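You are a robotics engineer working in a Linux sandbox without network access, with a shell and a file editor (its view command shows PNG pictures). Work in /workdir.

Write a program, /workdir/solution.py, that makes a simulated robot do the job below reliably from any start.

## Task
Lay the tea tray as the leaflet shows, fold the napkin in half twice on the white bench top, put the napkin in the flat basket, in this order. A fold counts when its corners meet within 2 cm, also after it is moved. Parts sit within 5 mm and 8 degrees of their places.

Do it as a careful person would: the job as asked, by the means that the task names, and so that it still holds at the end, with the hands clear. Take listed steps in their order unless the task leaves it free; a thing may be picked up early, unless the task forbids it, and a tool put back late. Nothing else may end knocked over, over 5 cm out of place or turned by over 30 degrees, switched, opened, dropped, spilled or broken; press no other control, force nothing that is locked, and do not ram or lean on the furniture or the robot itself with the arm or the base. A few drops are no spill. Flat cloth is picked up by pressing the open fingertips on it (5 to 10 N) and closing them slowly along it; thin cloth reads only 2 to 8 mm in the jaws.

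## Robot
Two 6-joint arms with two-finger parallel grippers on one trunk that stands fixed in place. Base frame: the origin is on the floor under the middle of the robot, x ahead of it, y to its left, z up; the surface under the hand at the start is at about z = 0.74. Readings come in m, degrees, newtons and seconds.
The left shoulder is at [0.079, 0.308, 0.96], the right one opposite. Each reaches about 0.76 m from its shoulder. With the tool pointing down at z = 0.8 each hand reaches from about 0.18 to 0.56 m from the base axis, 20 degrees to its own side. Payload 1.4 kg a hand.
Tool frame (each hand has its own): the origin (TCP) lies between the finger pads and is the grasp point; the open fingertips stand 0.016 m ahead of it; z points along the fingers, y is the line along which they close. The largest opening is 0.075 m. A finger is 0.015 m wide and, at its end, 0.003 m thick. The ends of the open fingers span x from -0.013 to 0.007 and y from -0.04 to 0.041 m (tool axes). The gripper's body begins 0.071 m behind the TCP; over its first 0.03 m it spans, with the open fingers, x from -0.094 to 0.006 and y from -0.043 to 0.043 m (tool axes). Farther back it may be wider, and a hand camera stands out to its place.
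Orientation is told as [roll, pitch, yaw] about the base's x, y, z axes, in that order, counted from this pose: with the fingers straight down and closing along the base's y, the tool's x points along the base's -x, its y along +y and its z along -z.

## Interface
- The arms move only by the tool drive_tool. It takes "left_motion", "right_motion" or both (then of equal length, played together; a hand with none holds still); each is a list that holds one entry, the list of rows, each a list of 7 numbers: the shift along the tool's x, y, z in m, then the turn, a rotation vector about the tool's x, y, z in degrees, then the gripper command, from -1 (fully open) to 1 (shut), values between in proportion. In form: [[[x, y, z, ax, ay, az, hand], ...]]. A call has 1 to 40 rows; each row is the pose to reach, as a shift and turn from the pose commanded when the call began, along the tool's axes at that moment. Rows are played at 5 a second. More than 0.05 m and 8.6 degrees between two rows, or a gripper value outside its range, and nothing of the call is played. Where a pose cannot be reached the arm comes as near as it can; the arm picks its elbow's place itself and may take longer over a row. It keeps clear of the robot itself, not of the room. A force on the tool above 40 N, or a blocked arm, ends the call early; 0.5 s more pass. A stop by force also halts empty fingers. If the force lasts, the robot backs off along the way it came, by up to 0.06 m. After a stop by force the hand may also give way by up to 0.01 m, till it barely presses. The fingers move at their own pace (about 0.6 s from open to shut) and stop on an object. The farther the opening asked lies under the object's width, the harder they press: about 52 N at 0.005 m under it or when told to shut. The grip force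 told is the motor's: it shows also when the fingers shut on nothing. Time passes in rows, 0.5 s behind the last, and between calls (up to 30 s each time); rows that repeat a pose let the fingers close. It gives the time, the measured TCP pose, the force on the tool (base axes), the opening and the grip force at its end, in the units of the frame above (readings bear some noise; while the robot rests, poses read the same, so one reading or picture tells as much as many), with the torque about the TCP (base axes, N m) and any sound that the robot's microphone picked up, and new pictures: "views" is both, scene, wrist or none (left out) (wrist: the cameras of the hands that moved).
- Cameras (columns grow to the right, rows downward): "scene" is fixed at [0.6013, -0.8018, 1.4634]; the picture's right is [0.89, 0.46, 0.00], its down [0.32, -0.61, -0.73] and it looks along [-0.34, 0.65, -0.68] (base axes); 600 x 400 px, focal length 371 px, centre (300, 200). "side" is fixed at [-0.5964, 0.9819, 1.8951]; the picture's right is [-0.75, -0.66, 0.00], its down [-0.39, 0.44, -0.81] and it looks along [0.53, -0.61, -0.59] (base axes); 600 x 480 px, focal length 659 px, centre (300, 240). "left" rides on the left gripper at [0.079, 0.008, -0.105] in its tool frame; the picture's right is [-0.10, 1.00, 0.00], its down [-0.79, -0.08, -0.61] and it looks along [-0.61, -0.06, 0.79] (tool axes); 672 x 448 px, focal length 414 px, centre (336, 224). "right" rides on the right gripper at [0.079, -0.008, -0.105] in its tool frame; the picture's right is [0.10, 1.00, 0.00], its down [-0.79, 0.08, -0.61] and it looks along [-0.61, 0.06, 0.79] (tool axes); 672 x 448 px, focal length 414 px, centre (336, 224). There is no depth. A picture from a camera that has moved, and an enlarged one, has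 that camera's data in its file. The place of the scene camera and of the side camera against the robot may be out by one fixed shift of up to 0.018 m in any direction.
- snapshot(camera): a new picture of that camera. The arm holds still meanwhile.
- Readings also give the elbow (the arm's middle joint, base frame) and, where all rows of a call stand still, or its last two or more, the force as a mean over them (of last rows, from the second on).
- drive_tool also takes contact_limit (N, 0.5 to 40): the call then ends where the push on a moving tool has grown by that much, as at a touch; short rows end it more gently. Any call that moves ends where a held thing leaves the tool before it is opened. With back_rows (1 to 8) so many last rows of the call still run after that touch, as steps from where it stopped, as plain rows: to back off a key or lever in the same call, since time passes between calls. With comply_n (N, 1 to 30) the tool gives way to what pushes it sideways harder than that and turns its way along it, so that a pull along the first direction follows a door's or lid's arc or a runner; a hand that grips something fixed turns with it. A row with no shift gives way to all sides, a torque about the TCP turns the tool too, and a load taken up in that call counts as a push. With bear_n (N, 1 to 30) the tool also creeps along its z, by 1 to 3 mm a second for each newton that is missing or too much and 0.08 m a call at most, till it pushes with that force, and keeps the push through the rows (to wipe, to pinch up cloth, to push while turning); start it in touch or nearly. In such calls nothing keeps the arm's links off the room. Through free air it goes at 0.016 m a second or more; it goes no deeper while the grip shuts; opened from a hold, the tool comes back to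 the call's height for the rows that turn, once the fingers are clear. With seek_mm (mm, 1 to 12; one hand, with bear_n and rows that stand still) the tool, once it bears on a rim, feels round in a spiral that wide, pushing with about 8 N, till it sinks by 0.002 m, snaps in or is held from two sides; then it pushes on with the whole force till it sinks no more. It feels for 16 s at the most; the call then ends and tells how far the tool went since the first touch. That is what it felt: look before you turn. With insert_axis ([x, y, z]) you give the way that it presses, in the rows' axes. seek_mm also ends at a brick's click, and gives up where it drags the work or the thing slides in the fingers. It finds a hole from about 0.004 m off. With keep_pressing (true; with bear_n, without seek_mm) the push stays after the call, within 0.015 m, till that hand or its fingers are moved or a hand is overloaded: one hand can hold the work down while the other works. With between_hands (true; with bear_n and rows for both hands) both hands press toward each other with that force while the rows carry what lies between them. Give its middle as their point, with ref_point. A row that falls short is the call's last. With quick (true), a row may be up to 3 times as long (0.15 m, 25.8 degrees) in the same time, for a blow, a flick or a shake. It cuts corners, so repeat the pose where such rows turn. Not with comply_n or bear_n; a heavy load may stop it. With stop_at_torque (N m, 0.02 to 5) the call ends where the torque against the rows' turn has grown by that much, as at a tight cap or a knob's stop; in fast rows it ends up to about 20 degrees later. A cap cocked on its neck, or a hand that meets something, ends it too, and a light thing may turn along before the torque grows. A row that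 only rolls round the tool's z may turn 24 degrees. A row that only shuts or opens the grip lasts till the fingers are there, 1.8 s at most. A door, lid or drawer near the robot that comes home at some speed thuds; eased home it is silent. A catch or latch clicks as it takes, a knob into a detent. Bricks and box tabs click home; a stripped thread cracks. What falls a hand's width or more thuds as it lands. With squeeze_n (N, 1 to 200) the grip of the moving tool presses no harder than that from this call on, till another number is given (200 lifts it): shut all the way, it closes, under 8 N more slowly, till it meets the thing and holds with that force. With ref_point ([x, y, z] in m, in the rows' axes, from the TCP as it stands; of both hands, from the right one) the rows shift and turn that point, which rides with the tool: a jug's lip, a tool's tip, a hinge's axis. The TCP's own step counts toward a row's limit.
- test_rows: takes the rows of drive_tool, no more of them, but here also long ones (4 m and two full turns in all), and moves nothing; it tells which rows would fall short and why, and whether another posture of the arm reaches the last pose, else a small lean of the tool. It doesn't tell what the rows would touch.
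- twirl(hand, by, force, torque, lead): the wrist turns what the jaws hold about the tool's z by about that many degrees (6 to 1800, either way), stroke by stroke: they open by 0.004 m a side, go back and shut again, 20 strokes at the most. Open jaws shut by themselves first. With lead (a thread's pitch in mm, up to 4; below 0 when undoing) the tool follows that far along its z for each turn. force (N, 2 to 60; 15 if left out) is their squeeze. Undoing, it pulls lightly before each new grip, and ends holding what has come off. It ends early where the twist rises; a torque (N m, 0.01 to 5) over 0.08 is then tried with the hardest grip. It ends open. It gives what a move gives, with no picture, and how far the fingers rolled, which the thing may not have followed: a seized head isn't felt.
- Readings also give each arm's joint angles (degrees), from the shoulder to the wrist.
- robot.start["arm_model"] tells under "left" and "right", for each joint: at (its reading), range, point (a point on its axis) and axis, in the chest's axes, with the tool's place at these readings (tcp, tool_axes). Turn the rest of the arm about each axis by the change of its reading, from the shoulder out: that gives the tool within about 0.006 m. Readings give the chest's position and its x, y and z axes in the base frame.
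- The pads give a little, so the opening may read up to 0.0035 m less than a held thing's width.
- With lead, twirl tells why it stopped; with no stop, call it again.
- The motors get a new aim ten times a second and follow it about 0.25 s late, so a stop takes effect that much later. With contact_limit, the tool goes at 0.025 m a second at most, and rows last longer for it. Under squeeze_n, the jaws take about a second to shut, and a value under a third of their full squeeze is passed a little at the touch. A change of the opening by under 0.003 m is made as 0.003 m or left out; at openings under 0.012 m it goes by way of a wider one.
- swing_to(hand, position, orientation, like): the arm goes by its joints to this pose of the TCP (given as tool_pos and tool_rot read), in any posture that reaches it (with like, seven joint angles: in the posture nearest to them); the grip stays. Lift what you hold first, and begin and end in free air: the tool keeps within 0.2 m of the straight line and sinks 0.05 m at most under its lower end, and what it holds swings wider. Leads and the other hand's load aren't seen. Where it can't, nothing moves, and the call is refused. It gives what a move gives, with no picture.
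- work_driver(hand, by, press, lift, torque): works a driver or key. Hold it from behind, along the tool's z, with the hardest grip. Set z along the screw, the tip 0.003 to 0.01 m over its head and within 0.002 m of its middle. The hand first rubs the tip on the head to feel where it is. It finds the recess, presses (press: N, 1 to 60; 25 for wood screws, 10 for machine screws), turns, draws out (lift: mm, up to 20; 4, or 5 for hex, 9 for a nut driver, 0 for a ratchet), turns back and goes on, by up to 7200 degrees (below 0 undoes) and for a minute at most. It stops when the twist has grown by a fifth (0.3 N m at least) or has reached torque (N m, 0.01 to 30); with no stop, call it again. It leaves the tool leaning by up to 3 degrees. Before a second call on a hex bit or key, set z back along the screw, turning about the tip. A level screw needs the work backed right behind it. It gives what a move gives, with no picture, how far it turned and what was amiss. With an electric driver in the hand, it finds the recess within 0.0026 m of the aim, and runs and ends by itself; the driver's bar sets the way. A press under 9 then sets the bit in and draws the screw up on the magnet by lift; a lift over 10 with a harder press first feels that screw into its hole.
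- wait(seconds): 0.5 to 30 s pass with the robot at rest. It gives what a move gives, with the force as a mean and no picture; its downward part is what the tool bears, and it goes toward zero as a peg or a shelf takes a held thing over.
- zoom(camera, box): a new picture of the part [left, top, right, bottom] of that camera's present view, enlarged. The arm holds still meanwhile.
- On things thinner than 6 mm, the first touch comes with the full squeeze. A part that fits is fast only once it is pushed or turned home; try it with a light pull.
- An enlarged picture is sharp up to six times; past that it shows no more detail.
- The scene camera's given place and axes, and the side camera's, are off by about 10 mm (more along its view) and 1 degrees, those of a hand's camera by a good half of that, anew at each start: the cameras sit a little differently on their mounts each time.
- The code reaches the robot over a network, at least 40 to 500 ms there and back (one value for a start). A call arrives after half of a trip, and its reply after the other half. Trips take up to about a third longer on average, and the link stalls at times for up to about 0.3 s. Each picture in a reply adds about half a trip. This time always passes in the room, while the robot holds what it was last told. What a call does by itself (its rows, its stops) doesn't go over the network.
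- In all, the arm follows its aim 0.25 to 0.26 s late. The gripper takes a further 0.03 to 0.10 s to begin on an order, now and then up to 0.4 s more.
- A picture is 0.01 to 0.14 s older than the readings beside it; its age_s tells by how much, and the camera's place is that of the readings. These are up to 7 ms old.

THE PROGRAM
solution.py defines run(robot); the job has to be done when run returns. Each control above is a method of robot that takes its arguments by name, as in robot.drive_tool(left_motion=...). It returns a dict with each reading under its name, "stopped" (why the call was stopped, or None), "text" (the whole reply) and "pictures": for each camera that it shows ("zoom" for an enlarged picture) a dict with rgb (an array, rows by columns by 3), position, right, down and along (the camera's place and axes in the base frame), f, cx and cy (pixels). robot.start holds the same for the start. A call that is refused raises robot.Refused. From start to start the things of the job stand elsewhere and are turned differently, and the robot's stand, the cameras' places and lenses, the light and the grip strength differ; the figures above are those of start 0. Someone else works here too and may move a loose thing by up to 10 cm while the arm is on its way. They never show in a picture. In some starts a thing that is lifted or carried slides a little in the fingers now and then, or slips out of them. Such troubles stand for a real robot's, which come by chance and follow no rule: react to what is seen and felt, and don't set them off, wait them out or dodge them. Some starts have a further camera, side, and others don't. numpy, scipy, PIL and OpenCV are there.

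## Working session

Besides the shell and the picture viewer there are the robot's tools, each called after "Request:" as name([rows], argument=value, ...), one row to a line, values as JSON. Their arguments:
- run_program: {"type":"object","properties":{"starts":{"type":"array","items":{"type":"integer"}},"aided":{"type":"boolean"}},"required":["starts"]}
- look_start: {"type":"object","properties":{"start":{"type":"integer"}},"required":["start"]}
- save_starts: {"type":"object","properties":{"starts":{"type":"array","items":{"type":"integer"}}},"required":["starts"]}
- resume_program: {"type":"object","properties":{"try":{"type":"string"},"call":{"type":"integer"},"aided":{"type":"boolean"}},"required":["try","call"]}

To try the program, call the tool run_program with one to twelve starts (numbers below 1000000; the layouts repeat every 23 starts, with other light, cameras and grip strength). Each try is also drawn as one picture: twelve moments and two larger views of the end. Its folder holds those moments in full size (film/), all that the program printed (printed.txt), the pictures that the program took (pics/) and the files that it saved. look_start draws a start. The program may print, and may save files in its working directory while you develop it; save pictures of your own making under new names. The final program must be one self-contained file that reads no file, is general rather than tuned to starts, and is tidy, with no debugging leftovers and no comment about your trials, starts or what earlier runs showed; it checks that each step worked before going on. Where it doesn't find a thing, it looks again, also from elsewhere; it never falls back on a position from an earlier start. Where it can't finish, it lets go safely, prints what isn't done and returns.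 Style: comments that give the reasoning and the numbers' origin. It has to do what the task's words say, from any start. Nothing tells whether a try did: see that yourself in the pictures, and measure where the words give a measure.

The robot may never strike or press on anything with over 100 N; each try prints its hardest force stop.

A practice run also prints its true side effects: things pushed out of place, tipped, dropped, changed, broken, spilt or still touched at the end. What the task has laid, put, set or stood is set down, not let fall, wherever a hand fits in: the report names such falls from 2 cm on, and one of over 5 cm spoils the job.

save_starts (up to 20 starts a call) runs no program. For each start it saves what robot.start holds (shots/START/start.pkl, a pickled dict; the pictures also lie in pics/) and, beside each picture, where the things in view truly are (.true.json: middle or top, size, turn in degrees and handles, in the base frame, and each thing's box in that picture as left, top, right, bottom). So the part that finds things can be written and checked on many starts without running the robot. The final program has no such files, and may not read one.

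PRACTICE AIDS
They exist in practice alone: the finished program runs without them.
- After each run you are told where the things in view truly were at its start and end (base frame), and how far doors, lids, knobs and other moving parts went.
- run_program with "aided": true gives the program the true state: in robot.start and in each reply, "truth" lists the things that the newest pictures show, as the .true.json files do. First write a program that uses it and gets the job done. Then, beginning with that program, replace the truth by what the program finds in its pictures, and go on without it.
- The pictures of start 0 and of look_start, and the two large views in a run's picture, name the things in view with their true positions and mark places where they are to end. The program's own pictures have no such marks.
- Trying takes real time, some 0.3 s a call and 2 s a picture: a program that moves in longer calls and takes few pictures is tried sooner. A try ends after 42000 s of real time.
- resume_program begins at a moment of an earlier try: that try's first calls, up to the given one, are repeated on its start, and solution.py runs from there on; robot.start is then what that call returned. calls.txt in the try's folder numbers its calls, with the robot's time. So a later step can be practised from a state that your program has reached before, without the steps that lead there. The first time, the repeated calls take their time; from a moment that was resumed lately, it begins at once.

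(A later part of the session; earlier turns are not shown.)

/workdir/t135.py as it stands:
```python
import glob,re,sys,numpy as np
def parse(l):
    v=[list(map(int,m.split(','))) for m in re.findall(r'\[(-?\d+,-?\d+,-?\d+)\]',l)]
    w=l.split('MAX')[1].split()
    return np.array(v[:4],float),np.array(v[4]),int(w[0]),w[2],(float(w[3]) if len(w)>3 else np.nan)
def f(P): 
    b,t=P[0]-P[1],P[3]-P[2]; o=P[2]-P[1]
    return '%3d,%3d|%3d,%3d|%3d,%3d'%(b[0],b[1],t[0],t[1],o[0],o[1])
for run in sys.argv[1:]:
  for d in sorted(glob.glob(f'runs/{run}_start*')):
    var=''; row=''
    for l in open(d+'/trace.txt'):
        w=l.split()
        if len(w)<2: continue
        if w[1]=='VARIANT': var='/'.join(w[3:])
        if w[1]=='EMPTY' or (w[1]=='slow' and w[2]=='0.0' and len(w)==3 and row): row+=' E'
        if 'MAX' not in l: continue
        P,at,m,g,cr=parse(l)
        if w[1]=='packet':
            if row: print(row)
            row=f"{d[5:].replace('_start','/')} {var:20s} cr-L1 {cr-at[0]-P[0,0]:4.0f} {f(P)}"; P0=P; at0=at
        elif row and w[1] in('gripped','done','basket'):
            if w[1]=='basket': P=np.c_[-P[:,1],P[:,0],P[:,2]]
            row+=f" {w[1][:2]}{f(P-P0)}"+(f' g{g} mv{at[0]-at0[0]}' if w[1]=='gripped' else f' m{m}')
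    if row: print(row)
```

```bash
cd /workdir; for s in 230 239 245 247; do echo == $s; grep -E " (laid|strip|fin|corner|hang|over|drawn|apex|lower|down|low|packet|gripped|entry|in) " runs/048_start$s/trace.txt | head -15 | cut -c1-170; done
```

```text
== 230
28 laid [299,159,2] [299,156,1] [-5,154,1] [-3,146,2] 2.0 1.8 
37 strip [300,158,2] [298,154,1] [-4,155,1] [-2,148,2] 74.7 75.0 
51 fin [292,156,2] [292,153,1] [2,166,40] [9,159,44] 74.7 2.0 
57 corner [292,156,2] [292,153,1] [2,166,41] [10,159,45] seen [7,159,43] off 3
64 hang [63,138,29] [39,139,33] [9,155,298] [11,144,303] 2.1 2.0 
66 over [-28,113,35] [-44,126,42] [-101,154,310] [-97,143,313] 2.1 2.0 
67 drawn [18,161,1] [15,160,2] [103,156,203] [106,146,206] 2.1 2.0 
68 apex [21,161,1] [18,160,3] [129,156,146] [132,146,149] 2.1 2.0 
70 lower [21,161,1] [19,159,2] [52,154,93] [55,144,96] seen [22,155,0] off 5
71 down [0,1,-14] [-3,1,-12] [0,4,12] [3,-6,15] at [21,159,15] MAX 30 2.1 2.0 
74 low [0,4,-9] [-2,2,-7] [0,2,6] [3,-8,9] at [20,154,10] MAX 22 2.1 19.8 
80 packet [2,2,-1] [-1,0,-1] [-3,2,0] [2,-5,1] at [14,156,2] MAX 9 74.9 75.0 146
93 down [1,1,-1] [-2,-1,-1] [-2,4,0] [2,-4,1] at [18,158,2] MAX 8 69.8 75.0 
102 gripped [1,2,-1] [-2,0,-1] [-2,3,0] [3,-5,1] at [19,158,2] MAX 9 74.9 2.6 
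104 entry [2,1,-1] [0,4,-1] [2,4,0] [-4,-10,1] at [160,204,2] MAX 15 74.9 2.6 
== 239
28 laid [303,151,2] [300,148,1] [-3,150,1] [2,145,2] 2.0 1.8 
35 strip [303,155,2] [300,152,1] [-3,150,1] [2,146,2] 75.0 74.8 
47 fin [295,153,2] [292,150,1] [3,160,40] [11,153,44] 75.0 2.0 
53 corner [295,153,2] [292,150,1] [3,160,40] [11,154,43] seen [6,155,42] off 2
60 hang [39,134,25] [34,142,33] [7,153,307] [12,143,308] 2.2 2.0 
62 over [-73,120,18] [-75,129,27] [-105,156,307] [-100,146,306] 2.2 2.0 
63 drawn [26,149,1] [19,149,1] [102,155,200] [107,145,201] 2.2 2.0 
64 apex [27,150,1] [20,149,1] [129,155,144] [133,145,146] 2.2 2.0 
66 lower [30,150,1] [23,150,1] [54,153,89] [59,142,90] seen [25,150,0] off 1
67 down [-5,-2,-13] [-12,-3,-13] [8,8,13] [10,-3,13] at [33,152,14] MAX 34 2.2 2.0 
70 low [-2,-2,-8] [-9,-3,-8] [4,8,7] [7,-3,8] at [25,147,9] MAX 22 2.2 19.8 
76 packet [2,-2,-1] [-6,-4,-1] [-1,8,-1] [6,-2,2] at [17,159,2] MAX 13 75.0 74.6 152
85 down [1,-2,-1] [-6,-4,-1] [-2,8,-1] [7,-2,2] at [19,159,2] MAX 12 70.0 74.6 
98 gripped [0,-1,-1] [-7,-3,-1] [-3,7,-1] [9,-3,2] at [21,158,2] MAX 16 75.0 3.1 
100 entry [0,-1,-1] [-1,6,-1] [5,4,0] [-4,-9,2] at [157,215,2] MAX 16 75.0 2.4 
== 245
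31 laid [307,154,2] [303,150,1] [1,154,1] [6,148,2] 2.0 1.7 
38 strip [305,148,2] [300,144,1] [-1,150,1] [3,145,2] 75.1 75.1 
53 fin [298,147,2] [295,142,1] [7,161,40] [15,154,42] 75.1 2.0 
60 corner [298,147,2] [295,142,1] [8,162,40] [16,154,43] seen [9,157,45] off 4
67 hang [46,128,23] [34,131,30] [7,156,299] [12,144,302] 2.0 2.0 
69 over [-61,130,28] [-65,131,35] [-104,154,303] [-99,143,306] 2.0 2.0 
70 drawn [3,145,1] [0,144,3] [104,156,198] [109,144,199] 2.0 2.0 
71 apex [2,146,1] [-1,145,3] [132,157,144] [136,145,145] 2.0 2.0 
73 lower [3,145,1] [-1,145,3] [57,154,90] [60,142,91] seen [2,144,0] off 0
74 down [-3,1,-11] [-5,0,-9] [2,5,9] [7,-6,11] at [5,145,12] MAX 24 2.0 1.7 
77 low [-3,0,-8] [-6,-1,-6] [2,6,6] [7,-5,8] at [3,142,9] MAX 18 2.0 19.7 
85 packet [-1,-1,-1] [-4,-2,-1] [-2,5,-1] [7,-3,2] at [17,158,2] MAX 12 75.1 75.1 152
96 down [-2,-1,-1] [-4,-2,-1] [-1,5,-1] [7,-2,2] at [23,160,2] MAX 11 69.9 75.1 
104 low [-2,-1,-1] [-4,-2,-1] [-1,5,-1] [7,-2,2] at [23,160,2] MAX 11 69.9 13.0 
113 gripped [-1,0,-1] [-4,0,-1] [-3,5,-1] [8,-5,2] at [23,157,2] MAX 15 75.1 2.9 
== 247
25 laid [302,149,2] [300,147,1] [-3,155,1] [0,147,2] 1.8 1.8 
34 strip [301,151,2] [299,148,1] [-4,152,1] [0,145,2] 74.9 74.9 
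46 fin [296,150,2] [294,148,1] [0,153,33] [8,146,38] 74.9 1.8 
53 corner [296,150,2] [294,148,1] [-1,152,31] [7,145,37] seen [2,148,37] off 2
59 hang [31,137,27] [15,129,35] [12,153,300] [14,140,304] 2.2 1.8 
61 over [-75,124,24] [-78,117,34] [-97,152,302] [-95,140,305] 2.2 1.8 
62 drawn [8,155,1] [9,150,3] [107,156,194] [108,143,198] 2.2 1.8 
63 apex [10,156,1] [10,150,3] [134,153,139] [136,141,143] 2.2 1.8 
65 lower [10,156,1] [10,150,3] [60,153,86] [62,140,89] seen [14,153,0] off 4
66 down [-8,2,-12] [-7,-3,-10] [6,7,10] [8,-6,12] at [17,153,13] MAX 30 2.2 1.8 
69 low [-6,2,-8] [-5,-3,-6] [5,7,6] [7,-6,8] at [15,150,9] MAX 21 2.2 20.2 
75 packet [-6,-1,-1] [-5,-5,0] [-1,6,-1] [12,0,1] at [23,157,2] MAX 19 74.9 74.9 156
88 down [-6,-1,-1] [-5,-5,0] [-1,6,-1] [12,1,2] at [25,157,2] MAX 18 69.8 74.9 
96 gripped [-14,0,-1] [-12,-5,0] [-7,5,-1] [33,0,1] at [34,160,2] MAX 47 74.9 2.9 
98 entry [1,18,-1] [-5,18,1] [6,2,-1] [-2,-39,1] at [166,193,2] MAX 57 74.9 2.2 
```

```bash
cd /workdir; python3 t135.py 043 044 | cut -c1-150
```

```text
043/100 1/35/0.075/10/10/40  cr-L1  140  -2,  0| 20, -4| -3,  4 gr -1, -1|  1, -1|  0, -1 g2.7 mv-2
043/101 1/35/0.075/6/16/40   cr-L1  137   4,  1|  3, -7|  4, 11 gr  0,  0|  1, -2|  0,  1 g2.5 mv1 do  0,  0|  8,  0| -2, -2 m13
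043/101 1/35/0.075/6/16/40   cr-L1  132   4,  1| 11, -8|  2,  9 gr  0,  0| -1, -1|  1,  1 g2.8 mv2 do  0,  0|  0,  0|  3, -2 m16
043/101 1/35/0.075/6/16/40   cr-L1  140   4,  1| 12, -7|  4,  7 gr -1,  1| -1, -1|  1,  2 g3.2 mv2
043/102 0/35/0.064/-30/12/40 cr-L1  136   5,  1|  5, -9| -5,  8 E gr  1,  1|  3, -1|  0,  2 g0.0 mv1 do  1,  1|  3, -1|  0,  2 m13
043/102 0/35/0.064/-30/12/40 cr-L1  131   6,  2|  8,-10| -5, 10 E gr -1, -2| -2,  0|  0, -1 g0.0 mv0 do  0, -2| -1,  0|  0, -1 m14
043/102 0/35/0.064/-30/12/40 cr-L1  131   6,  0|  7,-10| -5,  9 gr -1,  2|  0,  0|  1,  3 g1.8 mv0 ba -2,  1|  5,  3| -5,  2 m16
043/103 1/48/0.064/13/14/40  cr-L1  140   8, -3| 10, -7| -3,  5 gr -1,  0|  7,  0|  1,  2 g1.6 mv0 do -1,  2| 10,  2|  1,  4 m20
043/103 1/48/0.064/13/14/40  cr-L1  140   7, -2| 19, -7| -1,  9 gr  0,  0|  2,  1|  1,  1 g2.3 mv2 do  0, -1| 10, -1| -1,  0 m29
043/103 1/48/0.064/13/14/40  cr-L1  133   8, -2| 29, -5| -2,  9 gr  0,  0|  0, -3|  1,  0 g2.0 mv-4 ba -4,  0|  3,  0|  2, -1 m32
043/104 1/35/0.075/10/10/40  cr-L1  134   4,  0|  7, -8| -5,  4 gr  0,  0|  3,  1|  0,  0 g1.8 mv0 do  0,  1|  2,  1|  8, -1 m13
043/104 1/35/0.075/10/10/40  cr-L1  128   4,  1|  9, -7|  3,  3 gr  0, -2|  1,  1|  0, -2 g2.5 mv2 do  1, -2|  0, -1|  4, -3 m17
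043/104 1/35/0.075/10/10/40  cr-L1  138   5,  0| 11, -6|  6,  1 gr  0,  0| -2, -6|  3, -1 g3.1 mv-1
043/106 1/35/0.075/6/16/40   cr-L1  140   2, -1|  8, -9| -3,  3 gr -1,  0|  1,  1|  0, -1 g2.6 mv1
043/107 0/35/0.064/-30/12/40 cr-L1  146  16,  3|  9, -6| -2,  9 gr  1,  1|  0, -1| -1,  2 g1.8 mv-1 do  1,  0|  0, -1| -1,  1 m20
043/107 0/35/0.064/-30/12/40 cr-L1  132  17,  3|  8, -7| -2, 10 gr -1,  0|  2,  1| -1,  0 g2.5 mv-1 do -1, -1|  1, -1| -1,  1 m21
043/107 0/35/0.064/-30/12/40 cr-L1  132  16,  2| 10, -8| -3, 11 gr  0,  1| -2,  1|  1, -1 g2.6 mv-1 ba -1,  0| -2, -2|  1,  1 m19
043/108 1/48/0.064/13/14/40  cr-L1  139   3, -2|  8, -8| -3,  7 gr  1,  1|  2, -1|  0,  2 g2.1 mv0 do  0,  0|  5,  2| -1, -3 m14
043/108 1/48/0.064/13/14/40  cr-L1  126   3, -4| 11, -8| -3,  4 gr  0,  2|  2,  0| -1,  1 g2.7 mv0
043/109 1/35/0.075/10/10/40  cr-L1  141   6, -2|  9, -8|  0,  7 gr  0, -1|  2,  1|  1,  0 g2.2 mv3 do -1,  0|  2,  0|  8, -4 m20
043/109 1/35/0.075/10/10/40  cr-L1  142   6, -2| 12, -6|  9,  4 gr  0,  0|  0,  0|  0,  0 g2.6 mv1 do  1,  0|  1, -1|  5, -4 m28
043/109 1/35/0.075/10/10/40  cr-L1  150   7, -1| 13, -7| 14,  2 gr  0,  0| -2, -6|  1, -1 g2.6 mv1 ba  0,  1| -3, -5|  5, -2 m31
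043/111 1/35/0.075/6/16/40   cr-L1  133  10,  1|  7, -8| -6,  0 gr -1,  1|  2,  2|  1, -2 g2.4 mv1 do -1, -1|  1,  0| 11, -4 m18
043/111 1/35/0.075/6/16/40   cr-L1  136  10,  2|  9, -7|  6, -3 gr -1, -1|  0,  0| -1,  0 g2.9 mv1 do -1, -1|  0, -1|  5, -3 m24
043/111 1/35/0.075/6/16/40   cr-L1  146   9,  2| 10, -7| 12, -5 gr -1,  0|  0, -1| -1,  0 g2.9 mv1 ba -2, -2| -1, -2|  6,  0 m30
043/112 0/35/0.064/-30/12/40 cr-L1  140  -1, -3|  7,-10| -3, -1 gr  2,  2|  3,  1|  0,  0 g2.3 mv-4 do  2,  2|  5,  0| -1,  1 m15
043/112 0/35/0.064/-30/12/40 cr-L1  135   1, -1| 11,-10| -4,  0 gr  0,  0|  0, -1|  0,  0 g2.5 mv-2 do -1,  0|  0,  1| -1, -1 m14
043/112 0/35/0.064/-30/12/40 cr-L1  137   1, -1| 11, -9| -4, -1 gr  0, -1|  2, -1| -1, -1 g2.7 mv0 ba -2,  0|  5,  1|  1,  0 m18
043/21 1/48/0.064/13/14/40  cr-L1  139   5,  0|  8, -5| -1,  5 gr  1,  0|  3,  0|  2,  2 g2.0 mv0 do -1, -1|  9,  0|  2,  2 m17
043/21 1/48/0.064/13/14/40  cr-L1  138   4,  0| 17, -4|  0,  8 gr  1,  1|  0,  1|  1, -1 g2.2 mv-1
044/230                      cr-L1  121  -9, 12| 23, 12|-15,  2 gr  0, -2|  2, -2|  1,  0 g1.8 mv-3 ba  0,  8|  5,  4|  3,  0 m31
044/232                      cr-L1  133  -1, 11|  1,-15|  6, 26 gr  2,  1|  2, -2|  4,  1 g1.7 mv1 ba  3, -1| 19,  7|  1, -5 m29
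044/235                      cr-L1  133  10,  1| 12, -7|-11,  1 E
044/235                      cr-L1  134   9,  1| 13, -7|-11,  1 gr  1, -1| -1, -1|  0,  1 g0.7 mv-2
044/235                      cr-L1  136   9,  1| 13, -7|-11,  1 E
044/235                      cr-L1  134   9,  0| 13, -7|-11,  0 E ba  0,  5|  2,  6|  1, -4 m21
044/236                      cr-L1  135   9,  0| 10,-10| -3,  9 E
044/236                      cr-L1  136   9,  0| 10, -9| -4,  8 E
044/236                      cr-L1  136   8, -1| 10,-10| -3,  8 E
044/236                      cr-L1  134   9,  0| 11, -8| -4,  8 E ba -1,  4|  3,  6| -3, -3 m14
044/239                      cr-L1  135   1,  1|  3, -9|  8, 12 gr  0,  0| 10, -3| -5, -5 g2.0 mv-9 ba  0,  0| 25,  3| -8,-11 m28
044/250                      cr-L1  134   5, -2|  7, -8| -2, 11 gr  0,  3| 12, -1|  0,  3 g1.7 mv-12 ba  1,  2| 37,  8| -1, -3 m44
```

```bash
cd /workdir; cat exp/zd.py; echo ------; cat exp/ze.py
```

```text
USE='100 101 102 103 104 106 107 108 109 111 112 21'.split()
# pin, lean, gap, start depth, end depth, along
VAR=[(1,35,.075,10,10,40),(1,35,.075,6,16,40),(0,35,.064,-30,12,40),(1,48,.064,13,14,40)]
def choose(k):
    global PIN,LEAN,PACKET_GAP,START,BITE_DEPTH,BITE_ALONG
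    PIN,LEAN,PACKET_GAP,START,BITE_DEPTH,BITE_ALONG=VAR[k%len(VAR)]; trace('VARIANT',k%len(VAR),*VAR[k%len(VAR)])
def short_of(pinch,by): return pinch.opened(PACKET_GAP).shifted(-by*flat(pinch.way))
def scoop_company(pinch):
    beside=short_of(pinch,max(BITE_DEPTH+20,BITE_DEPTH-START)/1e3)
    return [short_of(pinch,(BITE_DEPTH-START)/1e3),beside,beside.shifted(.04*UP)]
def plan_stow(planner, packet, limit=np.inf, crease=152):
    (left,right), way_in, leeway = planner.gauges, lane(planner.room), ((), (-10, 10), (10, 20, -10, -20), ())
    pin=Station(packet.pinch(left,40,72,4,-90,30,0,0),((15,-15,30,-30),(-10,10),(),()),.07,lambda p:raised([p],.04))
    grip = packet.pinch(right, crease - BITE_DEPTH, BITE_ALONG, 1, 90, LEAN, 0, 90)
    stages = [[pin,Station(grip, ((), (), (10, -10, -20), ()), PACKET_GAP, scoop_company)],
                [Station(packet.pinch(right, crease - BITE_DEPTH + 8, BITE_ALONG, 22, 90, 35, 0, 90), leeway)]]
    stages += [[Station(way_in.pinch(right, 0, v, z, SLANT, lean, 0, 90), leeway)] for v, z, lean in INTO_BASKET]
    return planner.arrange(stages, limit)
def take_packet(room,packet,pin,grip):
    left,right=room.body.arms
    start,beside,above=scoop_company(grip)
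    if PIN: room.park(right); hover(room,pin.shifted(.04*UP),.07)
    else: room.park(left)
    hover(room,above,PACKET_GAP)
    LOG[0].tag='above'; check_unmoved(room,right); LOG[0].tag=''
    move(room,[raised([beside],.008)]); room.body.settle([right],.001,3)
    move(room,[raised([beside],-.007)]*2,.004); feel_bench(right,beside.tips[2]-grip.tips[2])
    move(room,[raised([beside],.005),raised([start],.002)],.005); room.body.settle([right],.001,2)
    probe('entry',packet); picture('slid',None,right)
    if PIN:
        move(room,[raised([pin],.012),raised([pin],-.004)],.005); press(room,[pin._replace(tips=at_height(pin.tips,BENCH))],7); probe('down',packet); trace('pin force',np.round(left.force,1))
    change_jaws(room,[grip.opened(.012)],.012); probe('low',packet); picture('closing',None,right)
    shut(room,[grip]); probe('gripped',packet); picture('shut',None,right)
    if PIN:
        move(room,[raised([pin],.04)],.008); room.park(left)
@guarded
def run(robot,room,n):
    i=USE.index(n) if n in USE else 0; choose(i); PICS[0]=False; TRUST[0]=1e9; right=room.body.right
    room.napkin=Sheet(at_height(nap(robot).mean(0),BENCH),0.)
    globals()['was_moved']=lambda room,thing:False
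    fold_napkin(room)
    for k in range(3):
        packet=room.cloth.near_left(room.napkin.way)
        crease=packet.local(room.cloth.hem(packet.at(100,BITE_ALONG),packet.u))[0]; probe('packet',packet,crease)
        plan=plan_stow(Planner(room),packet,crease=crease); stages=plan.stages
        if not stages: trace('no plan'); return
        pin,grip=stages[0]; trace('cost',round(plan.cost,1),'pin',np.degrees([pin.way-packet.way,pin.lean]).round(),'tilt',round(np.degrees(grip.tilt)))
        take_packet(room,packet,pin,grip)
        if k==2: break
        move(room,stages[1:2],.008); up=stages[1][0].shifted(.025*UP+.015*packet.u); move(room,[[up]],.008); probe('in',packet)
        end=grip.shifted(.009*UP+.02*packet.u)._replace(lean=rad(25)); move(room,[[end]],.008)
        let_go(room,[end],.04); move(room,[raised([right.pinch],.03)]); probe('done',packet)
        find_napkin(room,BENCH+.005)
    move(room,stages[1:2],.008); move(room,stages[2:3],.01); probe('entry',basket_sheet(room))
    move(room,stages[3:-1]); move(room,stages[-1:],.008); probe('in',basket_sheet(room)); let_go(room,stages[-1],.04)
    room.park(right); probe('basket',basket_sheet(room)); robot.tag='basketview'; list(looks_at(room,room.basket.place,[0],0,.36))
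------
USE='230 232 235 236 239 242 244 245 247 250 210 211'.split()
# depth, along
VAR=[(20,40),(30,76),(30,40),(20,76)]
def choose(k):
    global PACKET_GAP,BITE_DEPTH,BITE_ALONG,SLANT
    BITE_DEPTH,BITE_ALONG=VAR[k%len(VAR)]; PACKET_GAP=(BITE_DEPTH+28)/1e3; SLANT=round(.85*np.degrees(np.arctan2(76-BITE_ALONG,76-BITE_DEPTH))); trace('VARIANT',k%len(VAR),*VAR[k%len(VAR)])
@guarded
def run(robot,room,n):
    i=USE.index(n) if n in USE else 0; choose(i+3); PICS[0]=False; TRUST[0]=1e9; right=room.body.right
    room.napkin=Sheet(at_height(nap(robot).mean(0),BENCH),0.)
    globals()['was_moved']=lambda room,thing:False
    fold_napkin(room)
    for k in range(4):
        choose(i+k)
        packet=PROBE[0]=room.cloth.near_left(room.napkin.way)
        crease=packet.local(room.cloth.hem(packet.at(100,BITE_ALONG),packet.u))[0]; probe('packet',packet,crease)
        plan=plan_stow(Planner(room),packet,crease=crease); stages=plan.stages
        if not stages: trace('no plan'); return
        pin=stages[0][0]; trace('cost',round(plan.cost,1),'tilt',round(np.degrees(pin.tilt)))
        room.park(room.body.left)
        try: take_packet(room,pin)
        except Trouble as e:
            trace('EMPTY',e); probe('gripped',packet); set_cloth_down(room); back_off(room); find_napkin(room,BENCH+.005); continue
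        probe('gripped',packet); trace('tips',*fmt(packet.local(right.tips())-packet.local(pin.tips)))
        if k<2: picture('shut',None,right); picture('shut',packet.at(140,60,10))
        move(room,stages[1:2],.008)
        if k==3: break
        up=stages[1][0].shifted(.025*UP+.015*packet.u); move(room,[[up]],.008); probe('in',packet)
        if k<2: picture('up',packet.at(140,60,10))
        end=pin.shifted(.006*UP+.025*packet.u)._replace(lean=rad(25)); move(room,[[end]],.008)
        let_go(room,[end],.04); move(room,[raised([right.pinch],.03)]); probe('done',packet)
        find_napkin(room,BENCH+.005)
    move(room,stages[2:3],.01); probe('entry',basket_sheet(room))
    move(room,stages[3:-1]); move(room,stages[-1:],.008); probe('in',basket_sheet(room)); let_go(room,stages[-1],.04)
    room.park(right); probe('basket',basket_sheet(room)); robot.tag='basketview'; list(looks_at(room,room.basket.place,[0],0,.36))
```

```bash
cd /workdir; cat exp/zf.py | cut -c1-220; python3 t108.py 046 | cut -c1-260
```

```text
USE='230 232 235 239 242 245 247 250 210 211 209 212'.split()
W=91
def bench_packet(room):
    packet=PROBE[0]=room.cloth.near_left(room.napkin.way); probe('packet',packet); return packet
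def basket_jog(robot,room,kind,over,force):
    right=room.body.right; trace('VARIANT',0,kind,over,force)
    box=PROBE[0]=Sheet(room.basket.place,basket_sheet(room).way-np.pi/2); probe('packet',box)
    C=nap(robot)[ORDER]; top=box.local(C[3]); du,dv=-W-over-top[0],W+over-top[1]
    start=box.pinch(right,top[0]+45,top[1]-45,8,0,0,0,0)
    plan=Planner(room).arrange([[Station(start,((),(10,20),(),(45,-45)))]])
    ways={'diag':[du*box.u+dv*box.v],'uv':[du*box.u,du*box.u+dv*box.v],'u':[du*box.u]}[kind]
    trace('travel',round(du),round(dv)); stroke(room,plan.stages[0][0],[w/1e3 for w in ways],force); probe('done',box)
    robot.tag='basketview'; find_napkin(room,BENCH+.009); robot.tag=''
def tried(room,f,*a):
    try: f(*a)
    except Trouble as e: trace('EMPTY',e); set_cloth_down(room); back_off(room); find_napkin(room,BENCH+.005)
def bench_jog(room,side,travel,force):
    right=room.body.right; trace('VARIANT',0,side,travel,force); packet=bench_packet(room)
    if side=='u': p=packet.local(room.cloth.hem(packet.at(60,118),-packet.u)); fence=packet.pinch(right,p[0]-7,118,0,90,0,0,90)
    else: p=packet.local(room.cloth.hem(packet.at(35,90),packet.v)); fence=packet.pinch(right,35,p[1]+7,0,0,0,0,-90)
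    plan=Planner(room).arrange([[Station(fence,((),(),(10,-10,20,-20),(180,-180)),.064)]])
    if not plan.stages: trace('no plan'); return
    room.park(room.body.left); jog(room,plan.stages[0][0],.064,travel/1e3,force); probe('done',packet); find_napkin(room,BENCH+.005)
def corner_test(room,depth,lean):
    right=room.body.right; trace('VARIANT',0,'corner',depth,lean); packet=bench_packet(room)
    out=unit(packet.u-packet.v); tip=room.cloth.farthest(out)
    grip=Pinch(right,tip-depth/1e3*out+.001*UP,packet.way+rad(45),rad(lean),0.,rad(90))
    plan=Planner(room).arrange([[Station(grip,((15,30),(),(10,-10,-20),(-180,)),.05,partial(crease_company,.05))]])
    if not plan.stages: trace('no plan'); return
    grip=plan.stages[0][0]; trace('cost',round(plan.cost,1),np.degrees([grip.way-packet.way,grip.tilt,grip.spin]).round()); room.park(room.body.left)
    take_crease(room,grip,.05,False); probe('gripped',packet); picture('shut',None,right)
    move(room,[[grip.shifted(.022*UP+.008*packet.u)],[grip.shifted(.045*UP+.025*packet.u)]],.008); probe('in',packet); picture('up',packet.at(140,60,10))
    end=grip.shifted(.008*UP+.035*packet.u); move(room,[[end]],.008); let_go(room,[end],.04); move(room,[raised([right.pinch],.03)]); probe('done',packet); find_napkin(room,BENCH+.005)
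@guarded
def run(robot,room,n):
    i=USE.index(n) if n in USE else 0; PICS[0]=False; TRUST[0]=1e9
    room.napkin=Sheet(at_height(nap(robot).mean(0),BENCH),0.)
    globals()['was_moved']=lambda room,thing:False
    fold_napkin(room)
    if i%2==0:
        for side in('u','v'): tried(room,bench_jog,room,side,(20,28)[i//2%2],(5,8)[i//4%2])
    else: tried(room,corner_test,room,(12,18)[i//2%2],(35,25)[i//4%2])
    trace('VARIANT',0,'stow')
    for attempt in range(3):
        try: stow(room,attempt); break
        except Trouble as e: trace('EMPTY',e); set_cloth_down(room); back_off(room); find_napkin(room,BENCH+.005)
    move(room,[raised([room.body.right.pinch],.03)]); probe('basket',basket_sheet(room)); robot.tag='basketview'; find_napkin(room,BENCH+.009); robot.tag=''
    V=[('diag',3,4),('uv',3,4),('diag',10,4),('diag',3,7),('uv',10,7),('u',6,4)]
    for k in(i//2,i//2+2+i%2): tried(room,basket_jog,robot,room,*V[k%6])
209 u/28/5   17 43[12 -7] | dow +0,+0;+0,+0 low -3,+0;+2,+0 don +0,+0;+0,+0 m16
209 v/28/5   16 43[9 -7] | dow +0,+0;+0,+0 low +5,+2;-6,-7 don +1,+3;+2,+6 m17
209 stow     17 43[15 -2] | gri +5,-1;-1,-0 g11.0 m20  ent 22 in 22 bas 22
209 u/6/4    22 43[22 -2] | dow +0,+0;+0,+0 low -20,-6;+8,+4 don +3,+1;-1,+0 m19
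209 uv/3/4   19 43[5 -7] | dow +0,+0;+0,+0 low +1,-1;+0,-1 low -4,+14;+0,+1 don +4,-1;-0,+0 m23
210 u/20/5   11 43[9 -7] | dow +0,+0;+0,+0 low -9,-4;+4,+2 don +6,+0;-4,+0 m11
210 v/20/5   11 43[ 5 -11] | dow +0,+1;+0,-1 low +2,+10;+1,-5 don +0,-8;+0,+5 m11
210 stow     11 43[8 -7] | gri +3,-2;+0,-3 g2.5 m15  ent 15 in 15 bas 14
210 uv/10/7  14 43[13 -7] | dow -1,-1;+1,+2 low -13,-1;+2,+2 low +1,+0;-0,+0 don +0,-1;+0,+0 m27
210 diag/3/4 27 43[ 0 -10] | dow +0,+0;+0,+0 low +0,+0;+0,+0 don -1,+0;+0,+0 m27
212 corner/18/35 14 43[8 -8] | EMPTY
212 stow     14 43[9 -8] | EMPTY
212 stow     14 43[9 -8] | EMPTY
212 stow     14 43[10 -8] | EMPTY STOP GAVE
230 u/20/5   11 43[7 -9] | dow +0,+0;+0,+0 low -5,-2;+4,+2 don +2,+0;-4,-0 m11
230 v/20/5   11 43[ 4 -11] | no
230 stow     11 43[ 4 -11] | gri +6,+2;-1,-7 g3.0 m15  ent 15 in 12 bas 13
230 diag/3/4 13 43[11 -7] | dow +0,+0;+0,+0 low -11,+1;+7,+1 don +1,+0;+0,+0 m15
230 diag/10/4 15 43[1 -6] | dow +1,-2;-0,+0 low -2,+5;+0,-0 don +0,-1;+0,+2 m13
232 corner/12/35 17 43[10 -9] | gri +1,+2;-2,-0 g1.7 m18  in +0,+0;-0,-2 don +1,+1;-0,+0 m19
232 stow     19 43[12 -9] | gri +0,+1;+0,-2 g11.6 m18  ent 20 in 24 bas 24
232 diag/3/4 24 43[19 -6] | dow -1,-1;+1,+1 low -17,+5;+16,-3 don +0,-1;+0,-0 m22
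232 diag/3/7 22 43[1 -3] | dow -1,-1;-0,+2 low +0,+4;+0,-0 don +1,-1;-0,+1 m20
235 u/28/5   12 43[8 -9] | dow +0,+0;+0,+0 low -3,-1;+2,+2 don +1,+0;-6,-2 m12
235 v/28/5   12 43[ 5 -10] | dow +0,+0;-2,+0 low +2,+6;-1,+1 don +1,+0;+2,+2 m13
235 stow     13 43[8 -4] | gri +25,+2;-2,-2 g2.2 m33  ent 42 in 38 bas 37
235 uv/3/4   37 43[38 -1] | dow -1,+0;+1,-0 low -29,-3;+10,+2 low -4,+3;+0,-0 don +0,+0;+0,+0 m25
235 diag/3/7 25 43[4 -1] | dow +0,-2;+0,+1 low +6,+3;-1,-1 don +1,-1;+0,-1 m23
239 corner/18/35 14 43[ 8 -10] | EMPTY
239 stow     13 43[8 -9] | gri +19,+1;-2,-4 g2.2 m28  ent 33 in 36 bas 36
239 uv/3/4   36 43[35 -8] | dow +0,+0;+0,+0 low -34,-3;+6,+0 low +2,+3;-1,+2 don +2,-1;+1,-0 m21
239 uv/10/7  21 43[5 -9] | dow +0,+2;+0,-1 low -2,-2;+0,+0 low +4,+8;+0,-6 don +0,+1;+0,-1 m19
242 u/20/8   13 43[12 -6] | dow +0,+0;+0,+0 low -8,-4;+8,+2 don +3,+2;-6,-1 m12
242 v/20/8   12 43[7 -8] | dow -2,-1;+2,+1 low +2,+7;-2,+0 don +2,-5;-1,+2 m13
242 stow     13 43[9 -7] | gri +13,-2;+1,-3 g2.0 m23  ent 26 in 27 bas 27
242 diag/10/4 27 43[26 -8] | dow +0,+0;+0,+0 low -19,-2;+9,+2 don -2,+3;+0,+0 m23
242 uv/10/7  23 43[5 -7] | dow -1,+0;-0,+0 low +0,+0;+0,+0 low +1,+2;+0,-1 don +4,+1;+0,+0 m21
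245 corner/12/25 15 43[13 -8] | EMPTY
245 stow     29 43[28 -7] | gri +0,-2;-0,+1 g2.0 m29  ent 33 in 37 bas 35
245 diag/10/4 35 43[35 -3] | dow +0,+0;+0,+0 low -31,+6;+4,+7 don +1,+0;+0,+0 m36
245 u/6/4    36 43[5 3] | dow +0,+0;+0,+0 low +3,-1;-0,+0 don -1,+1;-0,+0 m35
247 u/28/8   12 43[5 -9] | dow +0,+0;+0,+0 low -2,-3;+4,+2 don -1,+1;-6,-1 m15
247 v/28/8   15 43[ 2 -11] | dow +0,+0;+0,+0 low +3,+10;-0,-1 don -2,-6;+1,+6 m13
247 stow     13 43[3 -7] | gri +14,-2;-1,-2 g1.8 m19  ent 31 in 38 bas 38
247 diag/3/7 38 43[38  1] | dow +0,+0;+0,+0 low -25,-1;+11,+4 don +0,+0;+0,+0 m24
247 u/6/4    24 43[13  0] | dow +0,+0;+0,+0 low +0,-2;+0,+0 don +0,+2;+0,+0 m24
250 corner/18/25 16 43[15 -4] | gri +14,+0;-3,+2 g2.4 m29  in +0,+5;-2,-2 don -1,+2;-0,-0 m28
250 stow     28 43[29 -4] | gri +6,-1;+1,-2 g1.8 m35  ent 39 in 40 bas 38
250 diag/3/7 38 43[38 -7] | dow +0,+0;+0,+0 low -26,+1;+8,+2 don +0,+2;+0,-1 m26
250 diag/3/4 26 43[12 -4] | dow +1,+0;-1,+0 low +1,+2;+1,+0 don +1,+0;+0,+0 m24
```

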